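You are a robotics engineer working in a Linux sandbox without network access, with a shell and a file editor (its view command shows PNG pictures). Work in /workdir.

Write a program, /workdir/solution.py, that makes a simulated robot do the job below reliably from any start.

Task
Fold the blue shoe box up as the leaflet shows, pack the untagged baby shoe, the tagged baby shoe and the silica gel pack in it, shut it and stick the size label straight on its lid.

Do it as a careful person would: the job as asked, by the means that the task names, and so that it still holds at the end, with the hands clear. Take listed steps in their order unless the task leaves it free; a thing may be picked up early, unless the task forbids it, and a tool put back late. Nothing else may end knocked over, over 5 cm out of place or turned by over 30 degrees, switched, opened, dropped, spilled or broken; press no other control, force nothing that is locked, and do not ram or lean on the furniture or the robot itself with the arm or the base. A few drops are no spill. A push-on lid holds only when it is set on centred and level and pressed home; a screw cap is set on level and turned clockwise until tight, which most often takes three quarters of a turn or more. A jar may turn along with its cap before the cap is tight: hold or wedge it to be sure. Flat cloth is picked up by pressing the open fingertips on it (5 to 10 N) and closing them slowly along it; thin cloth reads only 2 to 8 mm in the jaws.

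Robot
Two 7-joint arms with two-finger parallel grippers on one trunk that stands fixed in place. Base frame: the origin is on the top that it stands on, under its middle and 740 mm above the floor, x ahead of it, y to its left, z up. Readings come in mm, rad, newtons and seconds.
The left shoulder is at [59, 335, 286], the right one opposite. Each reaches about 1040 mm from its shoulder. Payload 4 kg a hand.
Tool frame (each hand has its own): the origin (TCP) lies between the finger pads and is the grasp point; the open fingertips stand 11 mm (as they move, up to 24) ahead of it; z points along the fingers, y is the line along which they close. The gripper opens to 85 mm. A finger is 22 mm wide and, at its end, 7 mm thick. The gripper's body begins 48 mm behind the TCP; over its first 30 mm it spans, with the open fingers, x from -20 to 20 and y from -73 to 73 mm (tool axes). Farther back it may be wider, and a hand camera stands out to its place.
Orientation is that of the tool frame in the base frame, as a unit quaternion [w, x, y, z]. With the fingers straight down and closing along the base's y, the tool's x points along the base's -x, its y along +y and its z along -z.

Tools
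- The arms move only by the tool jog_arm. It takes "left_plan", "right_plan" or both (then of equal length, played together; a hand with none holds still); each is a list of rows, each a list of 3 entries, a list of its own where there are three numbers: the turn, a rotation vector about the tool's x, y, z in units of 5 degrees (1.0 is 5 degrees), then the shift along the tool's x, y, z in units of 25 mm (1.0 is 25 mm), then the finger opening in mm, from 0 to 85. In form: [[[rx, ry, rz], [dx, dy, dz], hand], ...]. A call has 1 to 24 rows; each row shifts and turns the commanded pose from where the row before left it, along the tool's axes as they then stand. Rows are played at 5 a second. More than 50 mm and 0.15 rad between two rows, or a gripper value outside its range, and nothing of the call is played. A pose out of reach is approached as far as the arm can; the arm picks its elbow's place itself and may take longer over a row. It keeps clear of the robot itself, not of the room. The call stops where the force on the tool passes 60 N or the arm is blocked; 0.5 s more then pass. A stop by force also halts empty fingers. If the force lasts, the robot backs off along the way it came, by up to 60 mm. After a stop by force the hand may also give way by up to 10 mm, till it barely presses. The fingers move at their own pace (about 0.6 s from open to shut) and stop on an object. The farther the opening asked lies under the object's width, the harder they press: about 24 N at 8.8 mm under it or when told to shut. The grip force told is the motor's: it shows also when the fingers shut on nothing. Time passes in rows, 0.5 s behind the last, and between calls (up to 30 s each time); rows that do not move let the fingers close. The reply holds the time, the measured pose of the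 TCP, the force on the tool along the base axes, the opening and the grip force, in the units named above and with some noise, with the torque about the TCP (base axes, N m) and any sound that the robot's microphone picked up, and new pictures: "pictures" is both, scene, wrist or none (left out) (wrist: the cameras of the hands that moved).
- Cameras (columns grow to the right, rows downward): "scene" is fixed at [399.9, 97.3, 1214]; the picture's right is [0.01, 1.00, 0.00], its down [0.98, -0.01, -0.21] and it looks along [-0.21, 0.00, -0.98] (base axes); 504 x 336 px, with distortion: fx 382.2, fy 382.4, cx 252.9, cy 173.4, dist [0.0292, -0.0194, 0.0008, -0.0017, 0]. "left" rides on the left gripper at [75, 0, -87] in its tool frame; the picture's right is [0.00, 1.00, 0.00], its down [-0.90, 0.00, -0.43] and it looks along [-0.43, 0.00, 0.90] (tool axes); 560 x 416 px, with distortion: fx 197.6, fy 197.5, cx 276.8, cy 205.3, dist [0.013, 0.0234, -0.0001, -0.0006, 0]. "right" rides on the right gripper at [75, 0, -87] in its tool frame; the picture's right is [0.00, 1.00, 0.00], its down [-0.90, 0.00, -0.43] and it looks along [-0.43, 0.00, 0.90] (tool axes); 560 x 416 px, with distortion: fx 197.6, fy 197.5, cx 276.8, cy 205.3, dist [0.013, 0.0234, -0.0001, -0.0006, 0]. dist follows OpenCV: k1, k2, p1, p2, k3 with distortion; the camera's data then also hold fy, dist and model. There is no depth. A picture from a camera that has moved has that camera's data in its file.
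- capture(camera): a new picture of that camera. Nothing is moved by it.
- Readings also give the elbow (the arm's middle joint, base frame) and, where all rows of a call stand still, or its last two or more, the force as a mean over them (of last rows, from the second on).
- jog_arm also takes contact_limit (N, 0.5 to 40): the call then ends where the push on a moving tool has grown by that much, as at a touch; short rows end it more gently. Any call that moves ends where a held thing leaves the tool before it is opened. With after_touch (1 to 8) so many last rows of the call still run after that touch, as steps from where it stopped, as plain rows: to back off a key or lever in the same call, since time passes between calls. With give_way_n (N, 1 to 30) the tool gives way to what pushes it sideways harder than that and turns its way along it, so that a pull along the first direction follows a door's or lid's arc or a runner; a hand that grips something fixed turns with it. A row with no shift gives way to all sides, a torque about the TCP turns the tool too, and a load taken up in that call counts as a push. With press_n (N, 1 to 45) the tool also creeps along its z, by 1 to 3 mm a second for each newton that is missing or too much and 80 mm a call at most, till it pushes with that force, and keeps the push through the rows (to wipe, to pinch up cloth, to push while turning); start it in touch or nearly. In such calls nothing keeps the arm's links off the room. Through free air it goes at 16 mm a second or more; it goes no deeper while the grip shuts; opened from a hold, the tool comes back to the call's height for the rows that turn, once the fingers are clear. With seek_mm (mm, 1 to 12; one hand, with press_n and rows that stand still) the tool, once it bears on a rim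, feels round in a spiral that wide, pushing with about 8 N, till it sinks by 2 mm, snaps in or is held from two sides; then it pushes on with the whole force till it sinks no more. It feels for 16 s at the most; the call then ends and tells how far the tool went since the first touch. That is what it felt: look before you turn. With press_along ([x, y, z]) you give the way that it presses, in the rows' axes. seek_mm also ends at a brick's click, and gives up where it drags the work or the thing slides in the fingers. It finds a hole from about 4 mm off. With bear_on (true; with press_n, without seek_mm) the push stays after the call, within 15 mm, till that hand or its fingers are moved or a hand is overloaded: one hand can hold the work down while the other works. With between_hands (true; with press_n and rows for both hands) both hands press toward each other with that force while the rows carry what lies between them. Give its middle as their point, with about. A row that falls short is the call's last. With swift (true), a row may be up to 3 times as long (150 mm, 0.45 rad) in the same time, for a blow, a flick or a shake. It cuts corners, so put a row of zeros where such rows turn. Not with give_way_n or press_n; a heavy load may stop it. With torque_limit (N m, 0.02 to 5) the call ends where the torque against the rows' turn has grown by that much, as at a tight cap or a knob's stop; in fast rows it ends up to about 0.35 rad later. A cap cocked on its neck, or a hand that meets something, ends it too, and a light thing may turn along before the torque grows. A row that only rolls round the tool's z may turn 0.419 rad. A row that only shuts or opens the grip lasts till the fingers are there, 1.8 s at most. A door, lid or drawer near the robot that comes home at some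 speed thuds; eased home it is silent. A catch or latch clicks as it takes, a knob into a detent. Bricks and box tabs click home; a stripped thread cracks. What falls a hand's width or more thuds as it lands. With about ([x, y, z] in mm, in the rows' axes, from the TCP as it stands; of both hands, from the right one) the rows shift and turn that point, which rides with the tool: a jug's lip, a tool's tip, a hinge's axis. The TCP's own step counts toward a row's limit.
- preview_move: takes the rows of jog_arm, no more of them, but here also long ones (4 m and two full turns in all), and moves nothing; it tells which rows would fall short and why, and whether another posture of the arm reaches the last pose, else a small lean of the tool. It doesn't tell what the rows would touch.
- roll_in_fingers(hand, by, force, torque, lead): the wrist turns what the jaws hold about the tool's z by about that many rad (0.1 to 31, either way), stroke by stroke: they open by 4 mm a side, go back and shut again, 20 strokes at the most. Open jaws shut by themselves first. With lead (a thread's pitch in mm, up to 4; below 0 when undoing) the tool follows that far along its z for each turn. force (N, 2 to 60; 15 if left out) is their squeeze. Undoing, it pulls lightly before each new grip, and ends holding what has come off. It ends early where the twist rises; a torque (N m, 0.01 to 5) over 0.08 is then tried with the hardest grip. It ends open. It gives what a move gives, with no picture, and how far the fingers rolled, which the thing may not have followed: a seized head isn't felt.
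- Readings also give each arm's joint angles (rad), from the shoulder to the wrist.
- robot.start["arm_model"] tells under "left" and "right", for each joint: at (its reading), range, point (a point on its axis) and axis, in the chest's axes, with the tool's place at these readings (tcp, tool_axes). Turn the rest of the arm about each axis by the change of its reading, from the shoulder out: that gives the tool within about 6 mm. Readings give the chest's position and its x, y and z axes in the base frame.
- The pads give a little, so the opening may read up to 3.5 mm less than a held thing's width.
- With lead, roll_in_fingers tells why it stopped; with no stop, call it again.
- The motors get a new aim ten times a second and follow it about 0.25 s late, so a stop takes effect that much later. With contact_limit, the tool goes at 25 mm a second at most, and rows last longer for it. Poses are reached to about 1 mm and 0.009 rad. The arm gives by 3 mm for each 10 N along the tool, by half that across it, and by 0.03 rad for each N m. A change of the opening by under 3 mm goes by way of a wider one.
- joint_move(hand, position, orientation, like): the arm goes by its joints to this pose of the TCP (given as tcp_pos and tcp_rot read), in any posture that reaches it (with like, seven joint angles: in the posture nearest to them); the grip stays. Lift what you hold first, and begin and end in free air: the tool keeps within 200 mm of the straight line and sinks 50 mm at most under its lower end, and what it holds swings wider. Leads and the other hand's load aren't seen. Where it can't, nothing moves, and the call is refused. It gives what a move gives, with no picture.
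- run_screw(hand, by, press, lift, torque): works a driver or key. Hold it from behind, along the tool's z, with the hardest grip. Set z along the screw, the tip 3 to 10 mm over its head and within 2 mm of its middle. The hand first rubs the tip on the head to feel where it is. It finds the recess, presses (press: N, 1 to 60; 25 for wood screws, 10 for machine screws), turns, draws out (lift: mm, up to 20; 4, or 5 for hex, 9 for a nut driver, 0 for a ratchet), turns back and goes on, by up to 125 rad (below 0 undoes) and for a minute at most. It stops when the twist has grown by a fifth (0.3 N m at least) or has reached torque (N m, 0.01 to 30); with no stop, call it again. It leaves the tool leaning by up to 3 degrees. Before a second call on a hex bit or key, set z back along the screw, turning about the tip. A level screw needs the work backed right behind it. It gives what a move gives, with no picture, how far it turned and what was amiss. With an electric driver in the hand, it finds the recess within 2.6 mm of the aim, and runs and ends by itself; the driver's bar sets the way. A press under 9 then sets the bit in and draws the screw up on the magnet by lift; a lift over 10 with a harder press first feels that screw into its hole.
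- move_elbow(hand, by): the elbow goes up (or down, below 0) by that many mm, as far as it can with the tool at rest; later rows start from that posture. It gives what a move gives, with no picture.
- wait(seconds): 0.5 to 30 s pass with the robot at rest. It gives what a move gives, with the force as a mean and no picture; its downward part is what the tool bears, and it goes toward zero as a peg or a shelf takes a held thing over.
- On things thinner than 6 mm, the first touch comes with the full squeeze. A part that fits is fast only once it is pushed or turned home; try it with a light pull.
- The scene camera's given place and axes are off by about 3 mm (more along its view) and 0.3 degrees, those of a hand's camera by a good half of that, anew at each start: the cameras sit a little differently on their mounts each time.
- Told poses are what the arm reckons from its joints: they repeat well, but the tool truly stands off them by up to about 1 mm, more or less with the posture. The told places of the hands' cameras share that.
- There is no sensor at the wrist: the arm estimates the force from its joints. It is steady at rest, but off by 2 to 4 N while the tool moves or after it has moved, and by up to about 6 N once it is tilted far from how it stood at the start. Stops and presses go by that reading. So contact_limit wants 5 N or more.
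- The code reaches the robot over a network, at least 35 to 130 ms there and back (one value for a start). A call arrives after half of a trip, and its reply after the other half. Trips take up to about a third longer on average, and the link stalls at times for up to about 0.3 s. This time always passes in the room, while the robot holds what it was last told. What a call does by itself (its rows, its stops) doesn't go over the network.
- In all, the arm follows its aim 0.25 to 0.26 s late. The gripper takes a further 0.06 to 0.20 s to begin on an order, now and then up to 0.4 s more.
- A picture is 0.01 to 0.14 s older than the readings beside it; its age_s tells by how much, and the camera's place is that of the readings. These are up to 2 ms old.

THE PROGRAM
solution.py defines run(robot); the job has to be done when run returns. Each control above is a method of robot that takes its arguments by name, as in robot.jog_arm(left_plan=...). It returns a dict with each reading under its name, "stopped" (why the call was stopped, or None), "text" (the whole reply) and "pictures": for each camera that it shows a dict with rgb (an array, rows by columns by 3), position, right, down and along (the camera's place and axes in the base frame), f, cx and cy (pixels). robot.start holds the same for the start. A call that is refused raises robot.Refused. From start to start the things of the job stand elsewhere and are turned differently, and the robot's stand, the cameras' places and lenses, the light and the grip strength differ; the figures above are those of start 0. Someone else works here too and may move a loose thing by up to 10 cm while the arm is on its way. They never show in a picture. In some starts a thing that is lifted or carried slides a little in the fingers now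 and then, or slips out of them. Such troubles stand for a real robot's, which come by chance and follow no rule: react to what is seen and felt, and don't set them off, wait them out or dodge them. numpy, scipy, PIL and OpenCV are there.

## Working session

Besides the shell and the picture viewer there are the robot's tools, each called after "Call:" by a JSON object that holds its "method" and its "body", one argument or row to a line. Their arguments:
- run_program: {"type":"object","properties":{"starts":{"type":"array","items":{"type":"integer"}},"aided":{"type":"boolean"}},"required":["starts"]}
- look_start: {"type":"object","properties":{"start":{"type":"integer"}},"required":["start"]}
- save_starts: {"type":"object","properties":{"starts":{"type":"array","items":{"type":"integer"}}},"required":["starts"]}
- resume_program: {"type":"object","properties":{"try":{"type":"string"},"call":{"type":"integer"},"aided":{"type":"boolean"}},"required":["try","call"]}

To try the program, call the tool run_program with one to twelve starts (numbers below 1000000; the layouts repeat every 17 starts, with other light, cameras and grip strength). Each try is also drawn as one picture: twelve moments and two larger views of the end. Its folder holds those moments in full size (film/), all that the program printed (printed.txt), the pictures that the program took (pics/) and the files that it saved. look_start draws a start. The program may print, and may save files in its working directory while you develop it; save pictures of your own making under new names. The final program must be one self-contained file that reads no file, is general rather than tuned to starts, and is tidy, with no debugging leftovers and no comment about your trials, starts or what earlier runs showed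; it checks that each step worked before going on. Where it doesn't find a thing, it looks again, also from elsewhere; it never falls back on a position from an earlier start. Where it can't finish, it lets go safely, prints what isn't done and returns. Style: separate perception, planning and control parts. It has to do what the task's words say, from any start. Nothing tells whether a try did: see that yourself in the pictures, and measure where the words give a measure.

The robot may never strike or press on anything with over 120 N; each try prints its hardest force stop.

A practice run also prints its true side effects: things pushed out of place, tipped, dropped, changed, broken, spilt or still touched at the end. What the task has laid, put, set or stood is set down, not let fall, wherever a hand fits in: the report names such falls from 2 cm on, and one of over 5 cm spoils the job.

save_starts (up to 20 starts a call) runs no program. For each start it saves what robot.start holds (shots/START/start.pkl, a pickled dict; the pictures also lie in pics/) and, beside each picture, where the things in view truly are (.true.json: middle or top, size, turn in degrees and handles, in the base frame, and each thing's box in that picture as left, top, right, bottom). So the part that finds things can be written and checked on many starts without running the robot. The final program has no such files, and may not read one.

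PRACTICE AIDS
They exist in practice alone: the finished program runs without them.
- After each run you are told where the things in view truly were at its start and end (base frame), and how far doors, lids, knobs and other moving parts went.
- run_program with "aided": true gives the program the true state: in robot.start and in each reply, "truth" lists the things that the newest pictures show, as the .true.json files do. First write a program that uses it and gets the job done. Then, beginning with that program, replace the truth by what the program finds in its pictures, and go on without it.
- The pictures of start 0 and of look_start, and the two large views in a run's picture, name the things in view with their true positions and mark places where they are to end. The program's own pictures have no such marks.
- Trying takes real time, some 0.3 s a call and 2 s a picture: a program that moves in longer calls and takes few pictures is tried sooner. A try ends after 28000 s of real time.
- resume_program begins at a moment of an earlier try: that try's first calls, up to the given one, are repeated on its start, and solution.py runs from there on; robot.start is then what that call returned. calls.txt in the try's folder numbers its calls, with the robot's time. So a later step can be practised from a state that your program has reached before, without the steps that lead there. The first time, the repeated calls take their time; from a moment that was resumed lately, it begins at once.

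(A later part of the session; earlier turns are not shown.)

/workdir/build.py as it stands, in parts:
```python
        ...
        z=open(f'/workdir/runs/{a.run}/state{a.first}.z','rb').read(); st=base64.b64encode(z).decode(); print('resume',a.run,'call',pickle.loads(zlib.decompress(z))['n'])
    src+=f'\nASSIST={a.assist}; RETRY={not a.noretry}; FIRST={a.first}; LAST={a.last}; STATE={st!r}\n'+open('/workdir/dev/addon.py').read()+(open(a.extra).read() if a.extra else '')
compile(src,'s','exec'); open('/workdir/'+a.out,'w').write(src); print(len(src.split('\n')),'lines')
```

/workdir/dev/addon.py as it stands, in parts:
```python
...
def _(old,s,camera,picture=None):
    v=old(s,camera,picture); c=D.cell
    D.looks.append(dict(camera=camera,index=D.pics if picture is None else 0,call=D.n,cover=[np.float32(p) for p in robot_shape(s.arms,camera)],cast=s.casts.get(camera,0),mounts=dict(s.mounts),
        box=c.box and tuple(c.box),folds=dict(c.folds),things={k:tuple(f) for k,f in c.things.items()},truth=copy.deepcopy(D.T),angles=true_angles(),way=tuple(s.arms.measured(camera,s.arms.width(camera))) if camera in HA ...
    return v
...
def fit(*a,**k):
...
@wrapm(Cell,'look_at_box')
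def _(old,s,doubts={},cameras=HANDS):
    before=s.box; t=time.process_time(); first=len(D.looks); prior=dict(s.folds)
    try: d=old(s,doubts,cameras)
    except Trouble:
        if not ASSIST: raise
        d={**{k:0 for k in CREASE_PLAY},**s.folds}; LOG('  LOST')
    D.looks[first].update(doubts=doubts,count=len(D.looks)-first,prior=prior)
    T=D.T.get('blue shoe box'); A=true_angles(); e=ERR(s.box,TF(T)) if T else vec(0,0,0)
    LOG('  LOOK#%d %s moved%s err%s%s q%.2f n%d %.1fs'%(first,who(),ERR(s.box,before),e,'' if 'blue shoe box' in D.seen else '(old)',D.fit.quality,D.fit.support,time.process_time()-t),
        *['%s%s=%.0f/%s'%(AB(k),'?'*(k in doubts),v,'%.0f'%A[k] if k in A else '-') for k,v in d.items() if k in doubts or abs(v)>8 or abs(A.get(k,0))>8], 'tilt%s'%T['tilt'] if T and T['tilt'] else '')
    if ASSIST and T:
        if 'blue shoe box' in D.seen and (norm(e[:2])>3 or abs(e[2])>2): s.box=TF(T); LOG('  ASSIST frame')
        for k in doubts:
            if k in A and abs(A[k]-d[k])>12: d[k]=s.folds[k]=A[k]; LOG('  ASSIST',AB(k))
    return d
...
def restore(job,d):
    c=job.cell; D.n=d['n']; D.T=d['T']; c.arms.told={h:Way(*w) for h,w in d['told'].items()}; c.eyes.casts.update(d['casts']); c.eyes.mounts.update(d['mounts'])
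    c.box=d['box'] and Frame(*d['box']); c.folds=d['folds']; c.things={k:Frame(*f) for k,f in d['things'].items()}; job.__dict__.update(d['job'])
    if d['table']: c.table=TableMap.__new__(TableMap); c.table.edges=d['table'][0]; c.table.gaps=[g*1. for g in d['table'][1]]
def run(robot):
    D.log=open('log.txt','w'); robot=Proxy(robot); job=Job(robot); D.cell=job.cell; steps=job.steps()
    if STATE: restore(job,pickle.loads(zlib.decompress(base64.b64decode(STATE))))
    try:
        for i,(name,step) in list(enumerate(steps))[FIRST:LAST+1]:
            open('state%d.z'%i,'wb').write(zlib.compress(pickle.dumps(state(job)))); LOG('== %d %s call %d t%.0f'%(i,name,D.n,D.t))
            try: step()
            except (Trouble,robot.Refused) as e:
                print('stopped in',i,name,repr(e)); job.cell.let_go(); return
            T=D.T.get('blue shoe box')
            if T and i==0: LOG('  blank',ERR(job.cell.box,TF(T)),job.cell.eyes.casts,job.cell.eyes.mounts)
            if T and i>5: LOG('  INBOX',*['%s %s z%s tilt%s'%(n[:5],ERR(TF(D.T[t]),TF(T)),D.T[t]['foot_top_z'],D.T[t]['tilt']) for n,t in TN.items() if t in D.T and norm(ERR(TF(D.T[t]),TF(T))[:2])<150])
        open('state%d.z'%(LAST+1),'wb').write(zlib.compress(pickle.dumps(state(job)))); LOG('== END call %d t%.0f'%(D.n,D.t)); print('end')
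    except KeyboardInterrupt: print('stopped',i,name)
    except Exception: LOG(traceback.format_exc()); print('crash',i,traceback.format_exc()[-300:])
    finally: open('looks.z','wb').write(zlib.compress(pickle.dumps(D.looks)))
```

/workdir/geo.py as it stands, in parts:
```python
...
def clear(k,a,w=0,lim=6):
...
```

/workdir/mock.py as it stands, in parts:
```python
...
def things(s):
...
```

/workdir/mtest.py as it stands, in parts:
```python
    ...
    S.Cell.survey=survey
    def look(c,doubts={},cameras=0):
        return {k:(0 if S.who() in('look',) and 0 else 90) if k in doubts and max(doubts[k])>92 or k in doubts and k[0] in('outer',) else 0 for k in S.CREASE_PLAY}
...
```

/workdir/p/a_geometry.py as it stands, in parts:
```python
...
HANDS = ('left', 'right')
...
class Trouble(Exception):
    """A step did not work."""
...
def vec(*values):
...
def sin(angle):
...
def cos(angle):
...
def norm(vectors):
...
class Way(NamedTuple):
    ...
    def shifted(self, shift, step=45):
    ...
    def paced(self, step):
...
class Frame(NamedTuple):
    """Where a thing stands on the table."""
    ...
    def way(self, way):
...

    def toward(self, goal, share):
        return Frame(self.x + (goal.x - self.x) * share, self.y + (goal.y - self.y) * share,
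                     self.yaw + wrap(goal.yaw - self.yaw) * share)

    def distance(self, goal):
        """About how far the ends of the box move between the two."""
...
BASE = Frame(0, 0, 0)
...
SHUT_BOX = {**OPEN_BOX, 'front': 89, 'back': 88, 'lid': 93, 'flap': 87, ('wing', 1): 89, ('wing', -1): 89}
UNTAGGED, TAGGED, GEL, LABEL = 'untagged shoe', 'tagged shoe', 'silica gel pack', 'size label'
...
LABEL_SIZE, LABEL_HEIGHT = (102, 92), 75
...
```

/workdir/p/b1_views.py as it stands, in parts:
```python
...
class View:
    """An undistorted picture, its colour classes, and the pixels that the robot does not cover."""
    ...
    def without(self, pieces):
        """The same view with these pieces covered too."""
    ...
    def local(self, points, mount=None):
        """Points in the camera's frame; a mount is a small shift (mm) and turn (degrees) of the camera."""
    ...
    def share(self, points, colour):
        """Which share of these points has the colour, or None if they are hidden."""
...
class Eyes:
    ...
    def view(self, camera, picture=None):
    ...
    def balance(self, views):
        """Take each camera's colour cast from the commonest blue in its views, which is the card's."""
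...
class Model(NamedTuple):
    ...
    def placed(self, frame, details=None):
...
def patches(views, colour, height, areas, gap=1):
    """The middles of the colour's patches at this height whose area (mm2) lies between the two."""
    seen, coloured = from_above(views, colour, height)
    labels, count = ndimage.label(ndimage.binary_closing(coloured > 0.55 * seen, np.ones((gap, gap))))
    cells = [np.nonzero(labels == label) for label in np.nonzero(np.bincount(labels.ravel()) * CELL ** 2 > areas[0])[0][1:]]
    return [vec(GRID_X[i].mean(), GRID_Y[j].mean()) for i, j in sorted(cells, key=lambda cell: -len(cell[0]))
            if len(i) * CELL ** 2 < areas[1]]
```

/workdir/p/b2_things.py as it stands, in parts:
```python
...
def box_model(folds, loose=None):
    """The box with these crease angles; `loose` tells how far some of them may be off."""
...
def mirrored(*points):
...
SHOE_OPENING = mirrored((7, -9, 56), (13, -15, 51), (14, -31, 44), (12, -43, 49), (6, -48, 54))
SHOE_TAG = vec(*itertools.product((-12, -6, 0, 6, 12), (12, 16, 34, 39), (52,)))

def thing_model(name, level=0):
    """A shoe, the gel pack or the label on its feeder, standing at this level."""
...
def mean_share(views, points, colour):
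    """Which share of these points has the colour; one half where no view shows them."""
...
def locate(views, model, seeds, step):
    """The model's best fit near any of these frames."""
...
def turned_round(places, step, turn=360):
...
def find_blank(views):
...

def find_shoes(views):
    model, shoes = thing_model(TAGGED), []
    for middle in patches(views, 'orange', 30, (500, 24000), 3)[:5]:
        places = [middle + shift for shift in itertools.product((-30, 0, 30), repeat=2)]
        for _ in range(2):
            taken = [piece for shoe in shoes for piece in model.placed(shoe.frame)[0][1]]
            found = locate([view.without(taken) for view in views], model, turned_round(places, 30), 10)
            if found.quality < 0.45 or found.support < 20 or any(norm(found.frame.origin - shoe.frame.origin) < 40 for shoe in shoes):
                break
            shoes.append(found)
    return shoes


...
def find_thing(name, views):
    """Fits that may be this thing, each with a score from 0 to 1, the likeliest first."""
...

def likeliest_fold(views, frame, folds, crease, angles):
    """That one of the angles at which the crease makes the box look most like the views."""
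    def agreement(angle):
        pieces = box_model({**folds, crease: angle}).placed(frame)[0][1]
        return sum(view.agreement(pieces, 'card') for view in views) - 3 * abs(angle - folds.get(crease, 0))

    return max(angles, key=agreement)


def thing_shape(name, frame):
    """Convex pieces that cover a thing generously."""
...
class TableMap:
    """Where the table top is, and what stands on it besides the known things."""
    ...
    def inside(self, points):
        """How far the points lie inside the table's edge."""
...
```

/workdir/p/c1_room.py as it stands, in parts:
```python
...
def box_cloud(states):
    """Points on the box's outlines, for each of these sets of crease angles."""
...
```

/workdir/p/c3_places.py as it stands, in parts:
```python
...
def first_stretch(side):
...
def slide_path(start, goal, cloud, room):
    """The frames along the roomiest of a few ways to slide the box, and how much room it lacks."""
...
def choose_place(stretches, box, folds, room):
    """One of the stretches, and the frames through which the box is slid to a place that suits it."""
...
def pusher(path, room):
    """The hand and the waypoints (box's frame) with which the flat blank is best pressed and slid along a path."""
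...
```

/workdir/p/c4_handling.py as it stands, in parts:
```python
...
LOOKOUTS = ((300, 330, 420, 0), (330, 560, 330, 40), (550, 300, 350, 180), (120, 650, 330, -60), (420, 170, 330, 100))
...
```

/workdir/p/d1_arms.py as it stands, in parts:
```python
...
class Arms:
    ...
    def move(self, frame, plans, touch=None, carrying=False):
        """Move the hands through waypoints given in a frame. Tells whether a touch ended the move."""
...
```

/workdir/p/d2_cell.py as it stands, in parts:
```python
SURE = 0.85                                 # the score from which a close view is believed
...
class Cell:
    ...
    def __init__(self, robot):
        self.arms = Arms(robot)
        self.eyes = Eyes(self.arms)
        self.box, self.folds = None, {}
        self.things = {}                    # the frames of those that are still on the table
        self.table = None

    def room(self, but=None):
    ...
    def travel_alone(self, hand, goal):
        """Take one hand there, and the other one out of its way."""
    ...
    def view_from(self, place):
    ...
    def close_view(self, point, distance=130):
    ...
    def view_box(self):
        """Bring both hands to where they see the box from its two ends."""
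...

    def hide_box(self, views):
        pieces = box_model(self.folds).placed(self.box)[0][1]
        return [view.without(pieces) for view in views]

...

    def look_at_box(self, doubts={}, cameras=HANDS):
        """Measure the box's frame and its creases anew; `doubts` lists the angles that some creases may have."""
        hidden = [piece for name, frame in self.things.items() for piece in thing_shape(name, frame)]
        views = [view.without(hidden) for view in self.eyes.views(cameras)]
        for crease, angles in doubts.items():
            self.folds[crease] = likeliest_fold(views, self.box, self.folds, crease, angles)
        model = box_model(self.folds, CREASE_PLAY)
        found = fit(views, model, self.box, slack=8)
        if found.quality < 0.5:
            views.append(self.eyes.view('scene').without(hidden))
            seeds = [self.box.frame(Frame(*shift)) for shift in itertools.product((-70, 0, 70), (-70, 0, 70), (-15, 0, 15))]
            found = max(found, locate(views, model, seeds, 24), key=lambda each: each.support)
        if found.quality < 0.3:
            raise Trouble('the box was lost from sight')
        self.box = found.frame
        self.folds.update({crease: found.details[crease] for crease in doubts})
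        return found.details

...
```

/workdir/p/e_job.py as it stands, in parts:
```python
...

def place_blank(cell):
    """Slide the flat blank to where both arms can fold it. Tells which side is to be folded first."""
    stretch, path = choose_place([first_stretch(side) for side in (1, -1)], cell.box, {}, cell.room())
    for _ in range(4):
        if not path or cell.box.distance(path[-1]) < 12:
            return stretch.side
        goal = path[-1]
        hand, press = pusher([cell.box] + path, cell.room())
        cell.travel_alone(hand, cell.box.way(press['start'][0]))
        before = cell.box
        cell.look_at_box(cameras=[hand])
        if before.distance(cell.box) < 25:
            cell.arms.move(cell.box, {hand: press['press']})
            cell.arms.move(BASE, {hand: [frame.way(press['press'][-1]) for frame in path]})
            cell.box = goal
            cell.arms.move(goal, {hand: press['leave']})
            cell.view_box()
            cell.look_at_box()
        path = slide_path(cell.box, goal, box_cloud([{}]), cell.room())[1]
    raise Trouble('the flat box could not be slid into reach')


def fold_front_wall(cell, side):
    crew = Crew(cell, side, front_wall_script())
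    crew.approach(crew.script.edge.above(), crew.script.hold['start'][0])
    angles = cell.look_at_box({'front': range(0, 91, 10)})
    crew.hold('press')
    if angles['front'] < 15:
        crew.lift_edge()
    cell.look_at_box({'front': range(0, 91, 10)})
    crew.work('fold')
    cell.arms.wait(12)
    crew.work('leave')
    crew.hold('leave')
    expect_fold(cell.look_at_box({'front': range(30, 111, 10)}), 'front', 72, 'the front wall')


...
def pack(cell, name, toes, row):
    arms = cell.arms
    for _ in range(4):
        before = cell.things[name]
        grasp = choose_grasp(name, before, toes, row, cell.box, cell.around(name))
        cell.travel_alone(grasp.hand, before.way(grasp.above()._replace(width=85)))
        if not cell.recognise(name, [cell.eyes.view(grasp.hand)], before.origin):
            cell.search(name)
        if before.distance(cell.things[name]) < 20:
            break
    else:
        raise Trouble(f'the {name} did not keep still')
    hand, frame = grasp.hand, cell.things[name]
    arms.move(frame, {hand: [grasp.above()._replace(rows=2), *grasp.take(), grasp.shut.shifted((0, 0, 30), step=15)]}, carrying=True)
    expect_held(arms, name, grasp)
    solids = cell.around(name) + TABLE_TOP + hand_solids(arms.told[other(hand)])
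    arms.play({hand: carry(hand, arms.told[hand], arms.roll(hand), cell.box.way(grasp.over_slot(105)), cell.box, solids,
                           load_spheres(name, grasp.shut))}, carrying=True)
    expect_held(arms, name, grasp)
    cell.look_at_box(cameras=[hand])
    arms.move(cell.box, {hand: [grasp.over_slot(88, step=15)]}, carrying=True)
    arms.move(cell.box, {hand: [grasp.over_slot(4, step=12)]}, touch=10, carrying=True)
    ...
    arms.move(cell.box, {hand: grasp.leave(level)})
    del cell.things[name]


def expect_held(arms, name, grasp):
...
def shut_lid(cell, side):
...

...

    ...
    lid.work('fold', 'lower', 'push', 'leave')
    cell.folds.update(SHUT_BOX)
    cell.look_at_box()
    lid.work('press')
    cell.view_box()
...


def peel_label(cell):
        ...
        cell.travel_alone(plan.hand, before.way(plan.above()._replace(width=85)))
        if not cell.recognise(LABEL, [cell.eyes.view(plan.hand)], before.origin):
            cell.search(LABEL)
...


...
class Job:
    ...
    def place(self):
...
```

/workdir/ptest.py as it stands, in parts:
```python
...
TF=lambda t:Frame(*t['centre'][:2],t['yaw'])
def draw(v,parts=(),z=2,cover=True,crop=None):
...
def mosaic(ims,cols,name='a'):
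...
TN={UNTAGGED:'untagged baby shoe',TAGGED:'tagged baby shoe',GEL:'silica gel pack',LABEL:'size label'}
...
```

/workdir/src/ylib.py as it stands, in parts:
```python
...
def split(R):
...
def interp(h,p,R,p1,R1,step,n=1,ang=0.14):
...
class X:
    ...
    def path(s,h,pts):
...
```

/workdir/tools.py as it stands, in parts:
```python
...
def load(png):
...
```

```bash
cd /workdir; cut -c1-200 runs/056_start16/log.txt; grep -vE ">" runs/056_start0/log.txt | cut -c1-160 | head -40
```

```text
== 0 find the things call 0 t0
 1 t6 view_from> 24 l [300. 330. 420.] r-6 r [ 300. -330.  420.] r10
 5 t8 view_from> 7 l [330. 560. 330.] r-1 r [ 330. -560.  330.] r-1
 9 t15 view_box> 14 l [312. 250. 241.] r17 r [303. -70. 241.] r-19
 12 t25 close_view> 9 r [ 357. -306.  166.] r-17 l [330. 560. 330.] r-0
  SEE#11 untagged shoe True (array([ 357.6, -308.2, -114. ]), array([ 1.4,  2.3, -1. ])) ([356.0, -306.0, 31.0], -113.0, 0)
 15 t37 close_view> 27 l [  13. -168.  166.] r-12 r [ 330. -560.  330.] r-2
  SEE#12 tagged shoe True (array([   9.3, -168.2,  102.9]), array([ 0.2,  1.7, -0.1])) ([11.0, -168.0, 31.0], 103.0, 0)
 18 t48 close_view> 28 l [ 158. -242.  166.] r91 r [ 330. -560.  330.] r-2
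  SEE#13 silica gel pack True (array([ 156.4, -243.4,   -8.9]), array([0.4, 1.4, 0.1])) ([157.0, -242.0, 13.0], 171.0, 0)
 20 t56 close_view> 21 l [327. 458. 216.] r106 r [ 330. -560.  330.] r-2
  SEE#14 size label False False ([327.0, 458.0, 75.0], 124.0, 0)
 22 t60 close_view> 13 r [ 674. -512.  211.] r-1 l [330. 560. 330.] r-4
  SEE#15 size label False False ([327.0, 458.0, 75.0], 124.0, 0)
 24 t63 view_from> 12 l [300. 330. 420.] r-1 r [ 300. -330.  420.] r8
 28 t67 close_view> 7 l [327. 459. 216.] r17 r [ 330. -560.  330.] r-1
  SEE#19 size label True (array([327.2, 458.7, 123.6]), array([ 0.5, -0.6, -0.4])) ([327.0, 458.0, 75.0], 124.0, 0)
  blank [ 0.4 -0.8  0.4] {'left': np.float64(-0.08499999999999974), 'scene': np.float64(-0.10499999999999976), 'right': np.float64(-0.09499999999999975)} {'left': array([ 0.1, -1.8, -0.6, -0.2,  0.1, 
== 1 put the blank in reach call 29 t67
  PLAN choose_place (1, array([415.,  25.,  90.])) 3s
  PLAN pusher ('left', array([ 0. , 40. ,  9.7])) 0s
 30 t74 place_blank> 11 l [237.  91. 121.] r62 r [ 330. -560.  330.] r-1
  LOOK#20 place_blank moved[-1.3  0.4  0. ] err[-0.8 -0.4  0.5] q0.95 n207 0.2s 
 32 t76 place_blank 6 l e[-0.7 -0.3  4.2] F[-1.  1. 12.] w85.6 r69
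 34 t83 place_blank 32 l e[0.6 0.6 2.3] F[-0.  4.  6.] w87.2 r60
   ! 35 ['stopped in row 3 (left hand): the held thing left the tool; the commanded pose is now the measured one']
 36 t86 place_blank 5 l e[ 0.7  1.5 -1.1] F[-2.  0.  0.] w85.2 r55
 37 t89 view_box> 12 l [445. 185. 241.] r67 r [ 445. -135.  241.] r4
  LOOK#21 place_blank moved[30.5 24.9 -1.4] err[-0.4 -1.1 -0.4] q0.99 n412 0.4s 
  PLAN pusher ('left', array([ 0. , 40. ,  9.7])) 0s
 40 t94 place_blank> 12 l [350.  57. 121.] r54 r [ 330. -560.  330.] r-0
  LOOK#23 place_blank moved[-0.2  1.2  0.2] err[-0.6  0.  -0.3] q0.97 n223 0.2s 
 42 t96 place_blank 6 l e[0.8 1.3 4.4] F[ 1.  2. 14.] w85.6 r58
 43 t98 place_blank 9 l e[2.7 3.1 3.4] F[ 3.  6. 15.] w86.8 r59
   ! 44 ['stopped in row 3 (left hand): the held thing left the tool; the commanded pose is now the measured one']
 45 t101 place_blank 5 l e[ 0.8  1.4 -1.8] F[-2. -0.  1.] w85.2 r54
 46 t105 view_box> 12 l [445. 185. 241.] r67 r [ 445. -135.  241.] r5
  LOOK#24 place_blank moved[13.1  4.9 -2.1] err[ 0.1 -1.1 -0.1] q0.98 n442 0.3s 
  PLAN pusher ('left', array([ 0. , 40. ,  9.7])) 0s
 49 t110 place_blank> 12 l [370.  40. 121.] r53 r [ 330. -560.  330.] r1
  LOOK#26 place_blank moved[-0.6  0.6  0.1] err[-0.5 -0.4  0. ] q0.96 n216 0.3s 
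 51 t112 place_blank 6 l e[0.  2.5 4.2] F[-1.  2. 15.] w86.0 r56
 52 t113 place_blank 3 l e[3.6 3.3 3.4] F[ 4.  4. 14.] w86.4 r58
   ! 53 ['stopped in row 3 (left hand): the held thing left the tool; the commanded pose is now the measured one']
 54 t115 place_blank 5 l e[ 0.5  0.5 -0.5] F[ 0.  0. -0.] w85.2 r54
 55 t119 view_box> 12 l [445. 185. 241.] r66 r [ 445. -135.  241.] r6
  LOOK#27 place_blank moved[ 7.8  1.1 -1.8] err[-0.2 -0.9  0.2] q0.98 n449 0.4s 
  PLAN pusher ('left', array([ 0. , 40. ,  9.7])) 0s
 58 t124 place_blank> 12 l [374.  34. 121.] r52 r [ 330. -560.  330.] r1
  LOOK#29 place_blank moved[-0.4  0.6  0.1] err[-0.6 -0.3  0.3] q0.96 n219 0.2s 
 60 t126 place_blank 6 l e[-0.1  1.   4.2] F[-0.  1. 12.] w86.0 r55
 61 t127 place_blank 2 l e[3.4 1.  3.6] F[ 5.  2. 14.] w86.8 r57
   ! 62 ['stopped in row 3 (left hand): the held thing left the tool; the commanded pose is now the measured one']
 63 t129 place_blank 5 l e[ 0.9  1.8 -1.9] F[-0. -0.  1.] w85.2 r53
 64 t133 view_box> 12 l [445. 185. 241.] r66 r [ 445. -135.  241.] r7
  LOOK#30 place_blank moved[ 5.2  0.  -1.5] err[ 0.2 -1.  -0.5] q0.97 n445 0.3s 
  TROUBLE Trouble('the flat box could not be slid into reach') ['place_blank']
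  state#32 {}
== 0 find the things call 0 t0
  SEE#11 untagged shoe True (array([ 237.9, -276.6,  -34.3]), array([-0. ,  1.7,  0.7])) ([237.0, -278.0, 31.0], -35.0, 0)
  SEE#12 tagged shoe False False ([230.0, -121.0, 31.0], 86.0, 0)
  SEE#16 tagged shoe False False ([230.0, -121.0, 31.0], 86.0, 0)
  SEE#20 tagged shoe False False ([230.0, -121.0, 31.0], 86.0, 0)
  TIGHT view_from travel left reach 51 at 0/18 [ 273. -258.  175.] [661.  77. -24.] roll 176 at 17
  TIGHT view_from travel right reach 86 at 28/29 [ 550. -300.  350.] [618.  89. 176.] roll 176 at 28
  TIGHT close_view travel left reach 47 at 17/18 [ 238. -277.  166.] [ 665.   77. -151.] roll 174 at 0
  SEE#24 tagged shoe False False ([230.0, -121.0, 31.0], 86.0, 0)
  SEE#28 tagged shoe False False ([230.0, -121.0, 31.0], 86.0, 0)
  SEE#32 tagged shoe True (array([ 227.6, -120.6,   86.6]), array([0.2, 2.5, 0.6])) ([230.0, -121.0, 31.0], 86.0, 0)
  SEE#33 silica gel pack True (array([ 92.8, -76. , 127.3]), array([-0.1,  1.6, -0.7])) ([94.0, -75.0, 13.0], 128.0, 0)
  SEE#34 size label True (array([261.2, 594.7,  76.6]), array([ 0.7, -0.1,  0.6])) ([261.0, 594.0, 75.0], 76.0, 0)
  blank [ 0.1 -1.4  0.4] {'left': np.float64(-0.054999999999999716), 'right': np.float64(-0.07499999999999973), 'scene': np.float64(-0.054999999999999716)} {'le
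== 1 put the blank in reach call 57 t140
  PLAN choose_place (1, array([370., 175.,  90.])) 1s
  PLAN pusher ('right', array([ 0. , 40. ,  9.7])) 0s
  LOOK#35 place_blank moved[-1.2  3.4 -0.1] err[-1.1  2.   0.3] q0.57 n123 0.3s 
 60 t151 place_blank 6 r e[0.3 0.2 3.5] F[-2.  0.  7.] w85.5 r-66
 62 t158 place_blank 28 r e[1.7 1.4 3.4] F[1. 1. 6.] w85.5 r-47
 63 t160 place_blank 5 r e[-0.1  0.3 -2.1] F[ 0. -1. -1.] w85.2 r-49
  LOOK#36 place_blank moved[18.  25.8 -4.9] err[ 0.1 -1.2  0.1] q0.78 n441 0.3s 
  PLAN pusher ('left', array([ 0. , 40. ,  9.7])) 0s
  LOOK#38 place_blank moved[0.5 0.3 0.3] err[ 0.5 -0.9  0.4] q0.93 n186 0.2s 
 69 t170 place_blank 6 l e[0.7 0.3 3.8] F[ 1. -0. 14.] w85.5 r31
 70 t172 place_blank 6 l e[1.7 2.5 2.9] F[ 3.  4. 12.] w86.4 r34
 71 t174 place_blank 5 l e[ 0.2  0.2 -0.1] F[-1. -1. -1.] w85.2 r32
  LOOK#39 place_blank moved[ 6.1  7.5 -4.4] err[ 0.1 -0.5 -0.4] q0.95 n429 0.3s 
  PLAN pusher ('left', array([ 0. , 40. ,  9.7])) 0s
  LOOK#41 place_blank moved[ 0.4 -0.1  0.3] err[ 0.5 -0.5 -0.1] q0.95 n191 0.2s 
 77 t186 place_blank 6 l e[0.6 0.4 3.6] F[-1.  1. 12.] w85.5 r29
 78 t187 place_blank 4 l e[2.3 0.3 3.4] F[ 4.  2. 11.] w86.1 r32
 79 t188 place_blank 5 l e[1.1 0.9 0. ] F[ 0. -1.  0.] w85.2 r31
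  LOOK#42 place_blank moved[ 2.7  2.5 -3.8] err[-0.2 -0.5  0.2] q0.90 n411 0.4s 
  PLAN pusher ('left', array([ 0. , 40. ,  9.7])) 0s
  LOOK#44 place_blank moved[ 0.4 -0.   0.3] err[ 0.1 -0.5  0.5] q0.96 n193 0.3s 
 85 t199 place_blank 6 l e[0.7 0.3 3.8] F[ 0.  2. 12.] w85.5 r28
 86 t200 place_blank 2 l e[2.5 1.4 3.3] F[ 5.  2. 12.] w86.1 r31
 87 t202 place_blank 5 l e[ 0.1  0.3 -0.1] F[-1. -1. -0.] w85.2 r30
  LOOK#45 place_blank moved[ 0.9  2.1 -3.5] err[-0.1 -0.9 -0.5] q0.95 n435 0.3s 
```

```bash
cd /workdir; cat > rp.py <<'E'
from ptest import *
import zlib,functools
exec(open('/workdir/p/d2_cell.py').read())
@functools.lru_cache(8)
def looks(run): return pickle.loads(zlib.decompress(open(f'/workdir/runs/{run}/looks.z','rb').read()))
def getview(run,i,final=False):
    L=looks(run); d=L[i]; files=sorted(glob.glob(f'/workdir/runs/{run}/pics/*.png'),key=lambda f:int(os.path.basename(f).split('_')[0])); n0=sum('/000_' in f for f in files)
    f=f"/workdir/runs/{run}/pics/000_{d['camera']}.png" if d['index']==0 else files[n0+d['index']-1]
    assert f.endswith(d['camera']+'.png'),(f,d['camera'])
    c=tools.load(f); e=[x for x in L if x['camera']==d['camera']][-1] if final else d
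    v=View(d['camera'],c,e['cast'],dict(e['mounts']),[p*1. for p in d['cover']]); v.d=d
    v.rgb=cv2.undistort(c['rgb'],np.array([[c['f'],0,c['cx']],[0,c['fy'],c['cy']],[0,0,1]]),c['dist']); return v
def cls(v,c):
    w=copy.copy(v); w.rgb=np.uint8(np.clip(v.colour[c]*100+128+40*np.sign(v.colour[c]),0,255))[...,None].repeat(3,2); return w
def err(F,T,per=360): return vec(*T.local(F.origin)[:2],(F.yaw-T.yaw+per/2)%per-per/2).round(1)
def label(im,t): cv2.putText(im,str(t),(5,18),0,.6,(255,255,0),2); return im
def show(run,ids,cols=3,z=1,cover=False): mosaic([label(draw(getview(run,i),z=z,cover=cover),i) for i in ids],cols)
E
cat > /tmp/t.py <<'E'
import sys; sys.path.insert(0,'/workdir')
from rp import *
ims=[];im2=[]
for run,i,n in (('056_start16',14,LABEL),('056_start0',12,TAGGED),('056_start0',16,TAGGED)):
    v=getview(run,i); T=TF(v.d['truth'][TN[n]]); v=v.without(box_model({}).placed(Frame(*v.d['box']))[0][1])
    print([(err(f.frame,T),round(f.quality,2),f.support,round(s,2)) for f,s in find_thing(n,[v])],mean_share([v],T.place(SHOE_TAG),'white'))
    ims.append(draw(v,thing_model(n).placed(T),z=1.6,crop=(T.x,T.y,40,460))); im2.append(draw(cls(v,'white'),z=1.6,crop=(T.x,T.y,40,460)))
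mosaic(ims+im2,3)
E
python3 /tmp/t.py
```

```text
[] 1.0
[(array([ 1.5, -0.4,  1.3]), np.float64(0.91), np.int64(72), np.float64(1.0)), (array([-154.7,  -18.7, -120.4]), np.float64(0.89), np.int64(109), np.float64(0.4))] 0.875
[(array([ 1.3, -0.6,  1.2]), np.float64(0.9), np.int64(71), np.float64(1.0)), (array([-154.7,  -19. , -120.4]), np.float64(0.88), np.int64(108), np.float64(0.4))] 0.875
```

View /workdir/v/a.png

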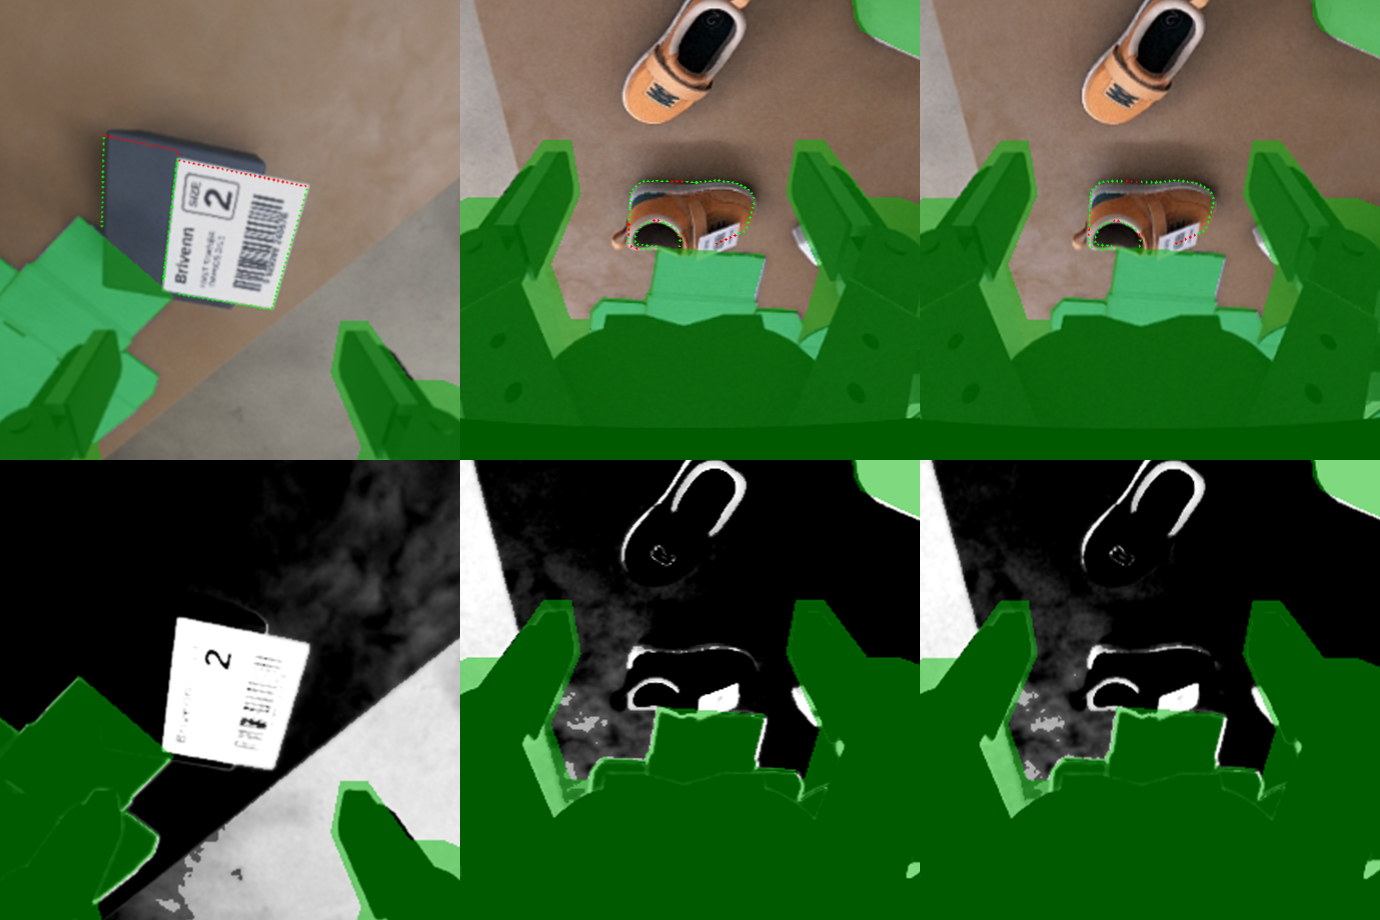

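```bash
cd /workdir; python3 - <<'E'
def sub(f,a,b):
    s=open(f).read(); assert s.count(a)==1,(f,a,s.count(a)); open(f,'w').write(s.replace(a,b))
sub('p/b1_views.py',"ndimage.binary_closing(coloured > 0.55 * seen, np.ones((gap, gap)))","ndimage.binary_fill_holes(ndimage.binary_closing(coloured > 0.45 * seen, np.ones((gap, gap))))")
s=open('p/b2_things.py').read()
a=s.index("def find_shoes"); b=s.index("def likeliest_fold")
s=s[:a]+'''def score_thing(name, found, views):
    """How surely, from 0 to 1, a fit is this thing."""
    if name == GEL:
        ring = vec(*((36 * cos(angle), 32 * sin(angle), 0) for angle in range(0, 360, 15)))
        free = max(view.share(found.frame.place(ring), 'pale') is not None
                   and 1 - view.share(found.frame.place(ring), 'pale') for view in views)
        return found.quality * min(1, found.support / 25) * min(1, free / 0.6)
    if name == LABEL:
        feeder_top = vec(*itertools.product(range(-45, 46, 15), (58, 70, 82), (LABEL_HEIGHT,)))
        return min(1, found.quality / 0.8) * min(1, found.support / 40) * mean_share(views, found.frame.place(feeder_top), 'grey')
    tag = mean_share(views, found.frame.place(SHOE_TAG), 'white')
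    leather = mean_share(views, found.frame.place(SHOE_LEATHER), 'orange')
    return min(1, found.quality / 0.8) * min(1, found.support / 40) * min(1, 0.2 + leather / 0.15) \\
        * np.interp(tag, (0.15, 0.75), (0.4, 1) if name == TAGGED else (1, 0.25))


def find_thing(name, views, hints=()):
    """Fits that may be this thing, with their scores, the likeliest first. Hints are frames worth trying."""
    if name == GEL:
        seeds, step = [turned_round([middle], 30, 180) for middle in patches(views, 'white', 20, (300, 4000), 2)[:8]], 6
    elif name == LABEL:
        seeds, step = [turned_round([middle], 15) for middle in patches(views, 'white', LABEL_HEIGHT, (2500, 16000))[:5]], 12
    else:
        shifts = list(itertools.product((-30, 0, 30), repeat=2))
        seeds, step = [turned_round(middle + vec(*shifts), 30) for middle in patches(views, 'orange', 30, (400, 24000), 3)[:4]], 10
    fits = [locate(views, thing_model(name), group, step) for group in seeds + [[hint] for hint in hints]]
    return sorted(((found, score_thing(name, found, views)) for found in fits), key=lambda entry: -entry[1] * entry[0].quality ** 0.1)


'''+s[b:]
s=s.replace("SHOE_TAG = vec(","SHOE_LEATHER = mirrored((0, 55, 29), (10, 50, 30), (20, 35, 28), (22, 20, 32), (10, 4, 50), (20, 4, 42), (22, -20, 35))\nSHOE_TAG = vec(")
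open('p/b2_things.py','w').write(s)

s=open('p/d2_cell.py').read()
a=s.index("    def hide_box("); b=s.index("    def look_at_box(")
s=s[:a]+'''    def shapes(self, but=None):
        """Convex pieces that cover the things found so far."""
        frames = {**self.things, **{name: self.box.frame(slot) for name, slot in self.packed.items()}}
        return [piece for name, frame in frames.items() if name != but for piece in thing_shape(name, frame)]

    def survey(self, first_pictures):
        """Find the blank, the things and the table, and calibrate the hands' cameras on the blank."""
        views = [self.eyes.view(camera, picture) for camera, picture in first_pictures.items()]
        for count, place in enumerate(LOOKOUTS):
            views += self.view_from(place)
            self.eyes.balance(views)
            blank = find_blank(views) if count else None
            if blank:
                break
        else:
            raise Trouble('the flat box was not found')
        self.box = blank.frame
        blank = box_model({}).placed(self.box)[0][1]
        self.table = TableMap(views, blank)
        self.view_box()
        views += self.eyes.views(HANDS)
        self.eyes.balance(views)
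        self.box = fit(views, box_model({}), self.box, calibrate=HANDS).frame
        for name in (UNTAGGED, TAGGED, GEL, LABEL):
            self.search(name, views)
        self.table = TableMap(views, blank + self.shapes())

    def candidates(self, name, views, hints=()):
        found = find_thing(name, [view.without(self.shapes(but=name)) for view in views], hints)
        return [(each.frame, score) for each, score in found if score > 0.2 and self.table.inside(each.frame.origin) > -40]

    def recognise(self, name, view, hint):
        """Note the thing's frame if the view surely shows it near the hint."""
        for frame, score in self.candidates(name, [view], [hint]):
            if score > SURE and norm(frame.origin - hint.origin) < 130:
                self.things[name] = frame
                return True
        return False

    def search(self, name, views=()):
        """Look closely where the thing was last seen or where the views suggest it, then from elsewhere."""
        views, hints = list(views), [self.things[name]] if name in self.things else []
        for place in (*LOOKOUTS, None):
            hints += [frame for frame, _ in (self.candidates(name, views)[:2] if views else ())]
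            for _ in range(3):
                if hints:
                    hint = hints.pop(0)
                    close = self.close_view(hint.origin + (0, 0, LABEL_HEIGHT if name == LABEL else 25))
                    if self.recognise(name, close, hint):
                        return
                    hints[:0] = [frame for frame, score in self.candidates(name, [close])[:1] if score > 0.5]
            if place is not None:
                views, hints = views[-6:] + self.view_from(place), []
        raise Trouble(f'the {name} was not found')

'''+s[b:]
s=s.replace("""        hidden = [piece for name, frame in self.things.items() for piece in thing_shape(name, frame)]
        views = [view.without(hidden) for view in self.eyes.views(cameras)]""","""        views = [view.without(self.shapes()) for view in self.eyes.views(cameras)]""").replace(".without(hidden))",".without(self.shapes()))")
s=s.replace("        self.table = None\n","        self.packed = {}                    # the frames, in the box's frame, of those that lie in it\n        self.table = None\n")
open('p/d2_cell.py','w').write(s)

s=open('p/e_job.py').read()
s=s.replace("cell.recognise(name, [cell.eyes.view(grasp.hand)], before.origin)","cell.recognise(name, cell.eyes.view(grasp.hand), before)").replace("cell.recognise(LABEL, [cell.eyes.view(plan.hand)], before.origin)","cell.recognise(LABEL, cell.eyes.view(plan.hand), before)")
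s=s.replace("    del cell.things[name]\n","    del cell.things[name]\n    cell.packed[name] = grasp.slot\n")
s=s.replace("    cell.folds.update(SHUT_BOX)\n","    cell.folds.update(SHUT_BOX)\n    cell.packed.clear()\n")
a=s.index("def place_blank"); b=s.index("def fold_front_wall")
s=s[:a]+'''def push_blank(cell, goal):
    """Press on the flat blank and slide it. It creeps under the fingers, so the hand watches it and goes on."""
    arms, cloud = cell.arms, box_cloud([{}])
    hand, press = pusher([cell.box] + slide_path(cell.box, goal, cloud, cell.room())[1], cell.room())
    cell.travel_alone(hand, cell.box.way(press['start'][0]))
    cell.look_at_box(cameras=[hand])
    arms.move(cell.box, {hand: press['press']})
    for _ in range(5):
        path = slide_path(cell.box, goal, cloud, cell.room())[1]
        held = cell.box.inverse().way(arms.told[hand].paced(30))
        if cell.box.distance(goal) < 8 or norm(held.p - press['press'][-1].p) > 45:
            break
        arms.move(BASE, {hand: [frame.way(held) for frame in path]})
        cell.box = goal
        cell.look_at_box(cameras=[hand], slack=25)
    arms.move(BASE, {hand: [arms.told[hand].shifted((0, 0, 15), step=8), arms.told[hand].shifted((0, 0, 110))]})
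    cell.view_box()
    cell.look_at_box()


def place_blank(cell):
    """Slide the flat blank to where both arms can fold it. Tells which side is to be folded first."""
    stretch, path = choose_place([first_stretch(side) for side in (1, -1)], cell.box, {}, cell.room())
    for _ in range(4):
        if not path or cell.box.distance(path[-1]) < 14:
            return stretch.side
        push_blank(cell, path[-1])
    raise Trouble('the flat box could not be slid into reach')


'''+s[b:]
open('p/e_job.py','w').write(s)
sub('p/a_geometry.py',"    def toward(self, goal, share):","    def inverse(self):\n        return Frame(*self.local(np.zeros(3))[:2], -self.yaw)\n\n    def toward(self, goal, share):")
s=open('p/d2_cell.py').read()
s=s.replace("def look_at_box(self, doubts={}, cameras=HANDS):","def look_at_box(self, doubts={}, cameras=HANDS, slack=0):")
s=s.replace("""        found = fit(views, model, self.box, slack=8)
""","""        found = locate(views, model, [self.box], slack) if slack else fit(views, model, self.box, slack=8)
""")
open('p/d2_cell.py','w').write(s)
s=open('dev/addon.py').read()
s=s.replace("def _(old,s,doubts={},cameras=HANDS):","def _(old,s,doubts={},cameras=HANDS,**kw):").replace("try: d=old(s,doubts,cameras)","try: d=old(s,doubts,cameras,**kw)")
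s=s.replace("things={k:tuple(f) for k,f in c.things.items()},","things={k:tuple(f) for k,f in c.things.items()},packed={k:tuple(f) for k,f in c.packed.items()},")
s=s.replace("job.__dict__.update(d['job'])","job.__dict__.update(d['job']); c.packed={k:Frame(*f) for k,f in d['packed'].items()}")
s=s.replace("job.cell.eyes.casts,job.cell.eyes.mounts)","vec(*job.cell.eyes.casts.values())*100)")
open('dev/addon.py','w').write(s)
s=open('mtest.py').read().replace("doubts={},cameras=0)","doubts={},cameras=0,**k)"); open('mtest.py','w').write(s)
E
cat > /tmp/t.py <<'E'
import sys; sys.path.insert(0,'/workdir')
from rp import *
def rep(r,T,n): return ' '.join('%s q%.2f s%.2f'%(err(f.frame,T,180 if n==GEL else 360),f.quality,sc) for f,sc in r[:2] if sc>.2)
sets=[(s,)+survey(s) for s in (0,1,14,26,41,61)]
for run in ('056_start0','056_start9','056_start16'):
    V=[getview(run,i,True) for i in range(15)]; sets.append((run,V,looks(run)[-1]['truth']))
for s,V,T in sets:
    print(s); known=[]; k=11 if isinstance(s,str) else 7
    for i,n in enumerate((UNTAGGED,TAGGED,GEL,LABEL)):
        o=[]; F=TF(T[TN[n]])
        for vs in (V[:k],V[k+i:k+1+i]):
            t=time.time(); r=find_thing(n,[v.without(known) for v in vs]); o.append(rep(r,F,n)+' %.0fs'%(time.time()-t))
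        print('   ',n[:5],*o,sep=' | '); known+=thing_shape(n,F)
E
python3 /tmp/t.py | cut -c1-180
```

```text
0
    | untag | [-1.4  1.5  0.3] q0.69 s0.75 [-1.4  1.5  0.3] q0.69 s0.75 3s | [-0.4  2.4  0.2] q0.85 s1.00 [-0.4  2.4  0.2] q0.85 s1.00 0s
    | tagge | [-0.   0.7  0.7] q0.72 s0.91 1s | [0.3 0.4 0.9] q0.88 s1.00 0s
    | silic | [ 0.9 -0.2 -0.2] q0.91 s0.91 [ 285.7 -477.9   46. ] q0.25 s0.25 3s | [ 0.2 -1.2  0. ] q1.00 s1.00 0s
    | size  | [182.6 506.7  52. ] q0.52 s0.37 3s | [-0.6 -0.2  0. ] q0.91 s1.00 [-242.3  322.6   86.8] q0.61 s0.34 0s
1
    | untag | [ 0.9 -0.2  0.5] q0.75 s0.94 [-155.1  -25.6  161.4] q0.79 s0.39 1s | [ 0.5  0.  -1.1] q0.88 s1.00 [-155.8  -24.6  160.8] q0.80 s0.25 0s
    | tagge | [ 0.5  0.4 -0.6] q0.79 s0.88 1s | [ 0.7  0.5 -0.3] q0.90 s1.00 0s
    | silic | [ 0.2 -0.4  0.8] q0.97 s0.97 3s | [-0.  -0.1  0.9] q1.00 s1.00 0s
    | size  | [-0.7  0.5 -0.7] q0.84 s0.92 5s | [-0.8 -0.3  0.5] q0.88 s1.00 0s
14
    | untag | [ 2.2  0.4 -1.9] q0.70 s0.87 [ -97.3 -114.8  171.8] q0.70 s0.29 5s | [ 1.3  1.5 -0.9] q0.89 s1.00 [ -97.5 -116.5  174. ] q0.93 s0.52 0s
    | tagge | [ 0.4 -0.9 -0.2] q0.74 s0.86 [ 0.4 -0.9 -0.2] q0.74 s0.86 3s | [-0.4  0.1  1.2] q0.91 s1.00 0s
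    | silic |  3s | [-0.2 -0.2  1.2] q1.00 s1.00 0s
    | size  | [ 0.6 -1.3 -0. ] q0.82 s1.00 [634.  647.3 119. ] q0.59 s0.25 3s | [-0.4 -0.2  0.1] q0.99 s1.00 [  10.5 -266.9  156.3] q0.60 s0.22 0s
26
    | untag | [-1.2 -2.1 -0.8] q0.80 s0.98 [-1.1 -2.1 -1. ] q0.80 s0.98 3s | [-1.6 -1.5  0.9] q0.88 s1.00 0s
    | tagge | [-2.2  0.8  0.5] q0.69 s0.86 2s | [-2.1  0.6 -0.3] q0.85 s1.00 0s
    | silic | [2.1 1.8 3.1] q0.87 s0.87 [206.3 235.1 -16. ] q0.33 s0.21 3s | [ 1.3 -0.1  0.6] q1.00 s1.00 0s
    | size  | [ 0.8 -0.7 -0.4] q0.81 s0.89 3s | [ 1.3  0.3 -0.3] q0.99 s1.00 0s
41
    | untag | [ 0.3  0.6 -0. ] q0.72 s0.90 [ 166.7 -152.9   81.6] q0.74 s0.55 2s | [ 0.4 -0.3  0.7] q0.88 s1.00 [ 157.2 -123.6  132.8] q0.81 s0.24 0s
    | tagge | [ 0.3 -0.7 -0.4] q0.74 s0.67 1s | [ 0.2 -0.6 -0.1] q0.93 s1.00 0s
    | silic | [0.9 0.5 1. ] q0.98 s0.98 2s | [1.3 0.4 0.2] q1.00 s1.00 0s
    | size  | [-1.7 -0.6  0.1] q0.83 s1.00 2s | [-1.3 -0.8  0. ] q0.99 s1.00 0s
61
    | untag | [-0.1 -1.2  0.3] q0.65 s0.71 [-236.3  -91.1  -99.6] q0.67 s0.38 4s | [ 0.2 -0.5 -0.1] q0.90 s1.00 [-236.1  -92.3  -99.1] q0.78 s0.24 0s
    | tagge | [ 0.6 -0.2 -0.6] q0.67 s0.70 2s | [ 1.   0.6 -0. ] q0.82 s1.00 0s
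    | silic | [ 0.1 -0.8 -0.4] q0.91 s0.91 [-264.5  368.2   43.7] q0.57 s0.29 2s | [ 0.1 -0.9 -0.5] q1.00 s1.00 0s
    | size  | [-0.5 -0.4  0.3] q0.84 s0.94 [ 362.7 -872.4  -11.3] q0.58 s0.37 3s | [-0.8 -0.4  0.3] q0.88 s1.00 0s
056_start0
    | untag | [-0.3  2.2 -0.4] q0.66 s0.82 [-95.5 125.2 121.9] q0.67 s0.24 2s | [-0.   1.7  0.7] q0.89 s1.00 [-96.5 126.4 122. ] q0.81 s0.25 0s
    | tagge | [ 0.3 -0.6  0.7] q0.67 s0.81 1s | [ 1.9 -0.2  0.8] q0.80 s1.00 0s
    | silic | [-2.  -0.7 -0.8] q0.87 s0.87 [ 334.  -321.6   39.7] q0.28 s0.28 4s | [-1.3 -0.7 47.8] q0.90 s0.65 0s
    | size  | [0.4 0.3 0.4] q0.75 s0.60 [163.5 485.5 -75.4] q0.55 s0.25 4s |  1s
056_start9
    | untag | [ 2.   0.8 -1.1] q0.69 s0.86 [ 113.6 -174.2   68.4] q0.71 s0.22 5s | [-0.  -1.6  0.2] q0.92 s1.00 [ 111.6 -174.9   64.5] q0.72 s0.23 0s
    | tagge | [-1.1 -1.6  2.9] q0.71 s0.89 4s | [-1.2 -0.2 -0.9] q0.62 s0.78 0s
    | silic | [-187.9  299.9   64.9] q0.69 s0.69 [-0.8  1.8 -1.7] q0.66 s0.66 4s |  0s
    | size  | [ 1.1  0.9 -0.2] q0.68 s0.85 [ 166.  -467.2  -46.6] q0.18 s0.23 5s | [ 1.5  1.1 -0.9] q0.90 s1.00 [ 94.6 492.3 -80. ] q0.45 s0.27 0s
056_start16
    | untag | [-0.9  1.3 -0.8] q0.77 s0.97 [   6.2 -369.7 -143.8] q0.67 s0.56 3s | [ 1.4  2.3 -1. ] q0.77 s0.96 0s
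    | tagge | [ 0.2 -2.4  0.2] q0.67 s0.56 1s | [ 0.2  1.7 -0.1] q0.89 s1.00 0s
    | silic | [-0.5 -0.4 -0.9] q1.00 s1.00 4s | [0.4 1.4 0.1] q1.00 s1.00 0s
    | size  | [ 0.2  0.3 -0.2] q0.81 s0.85 5s | [ 1.5 -0.5 -0.5] q0.84 s1.00 0s
```

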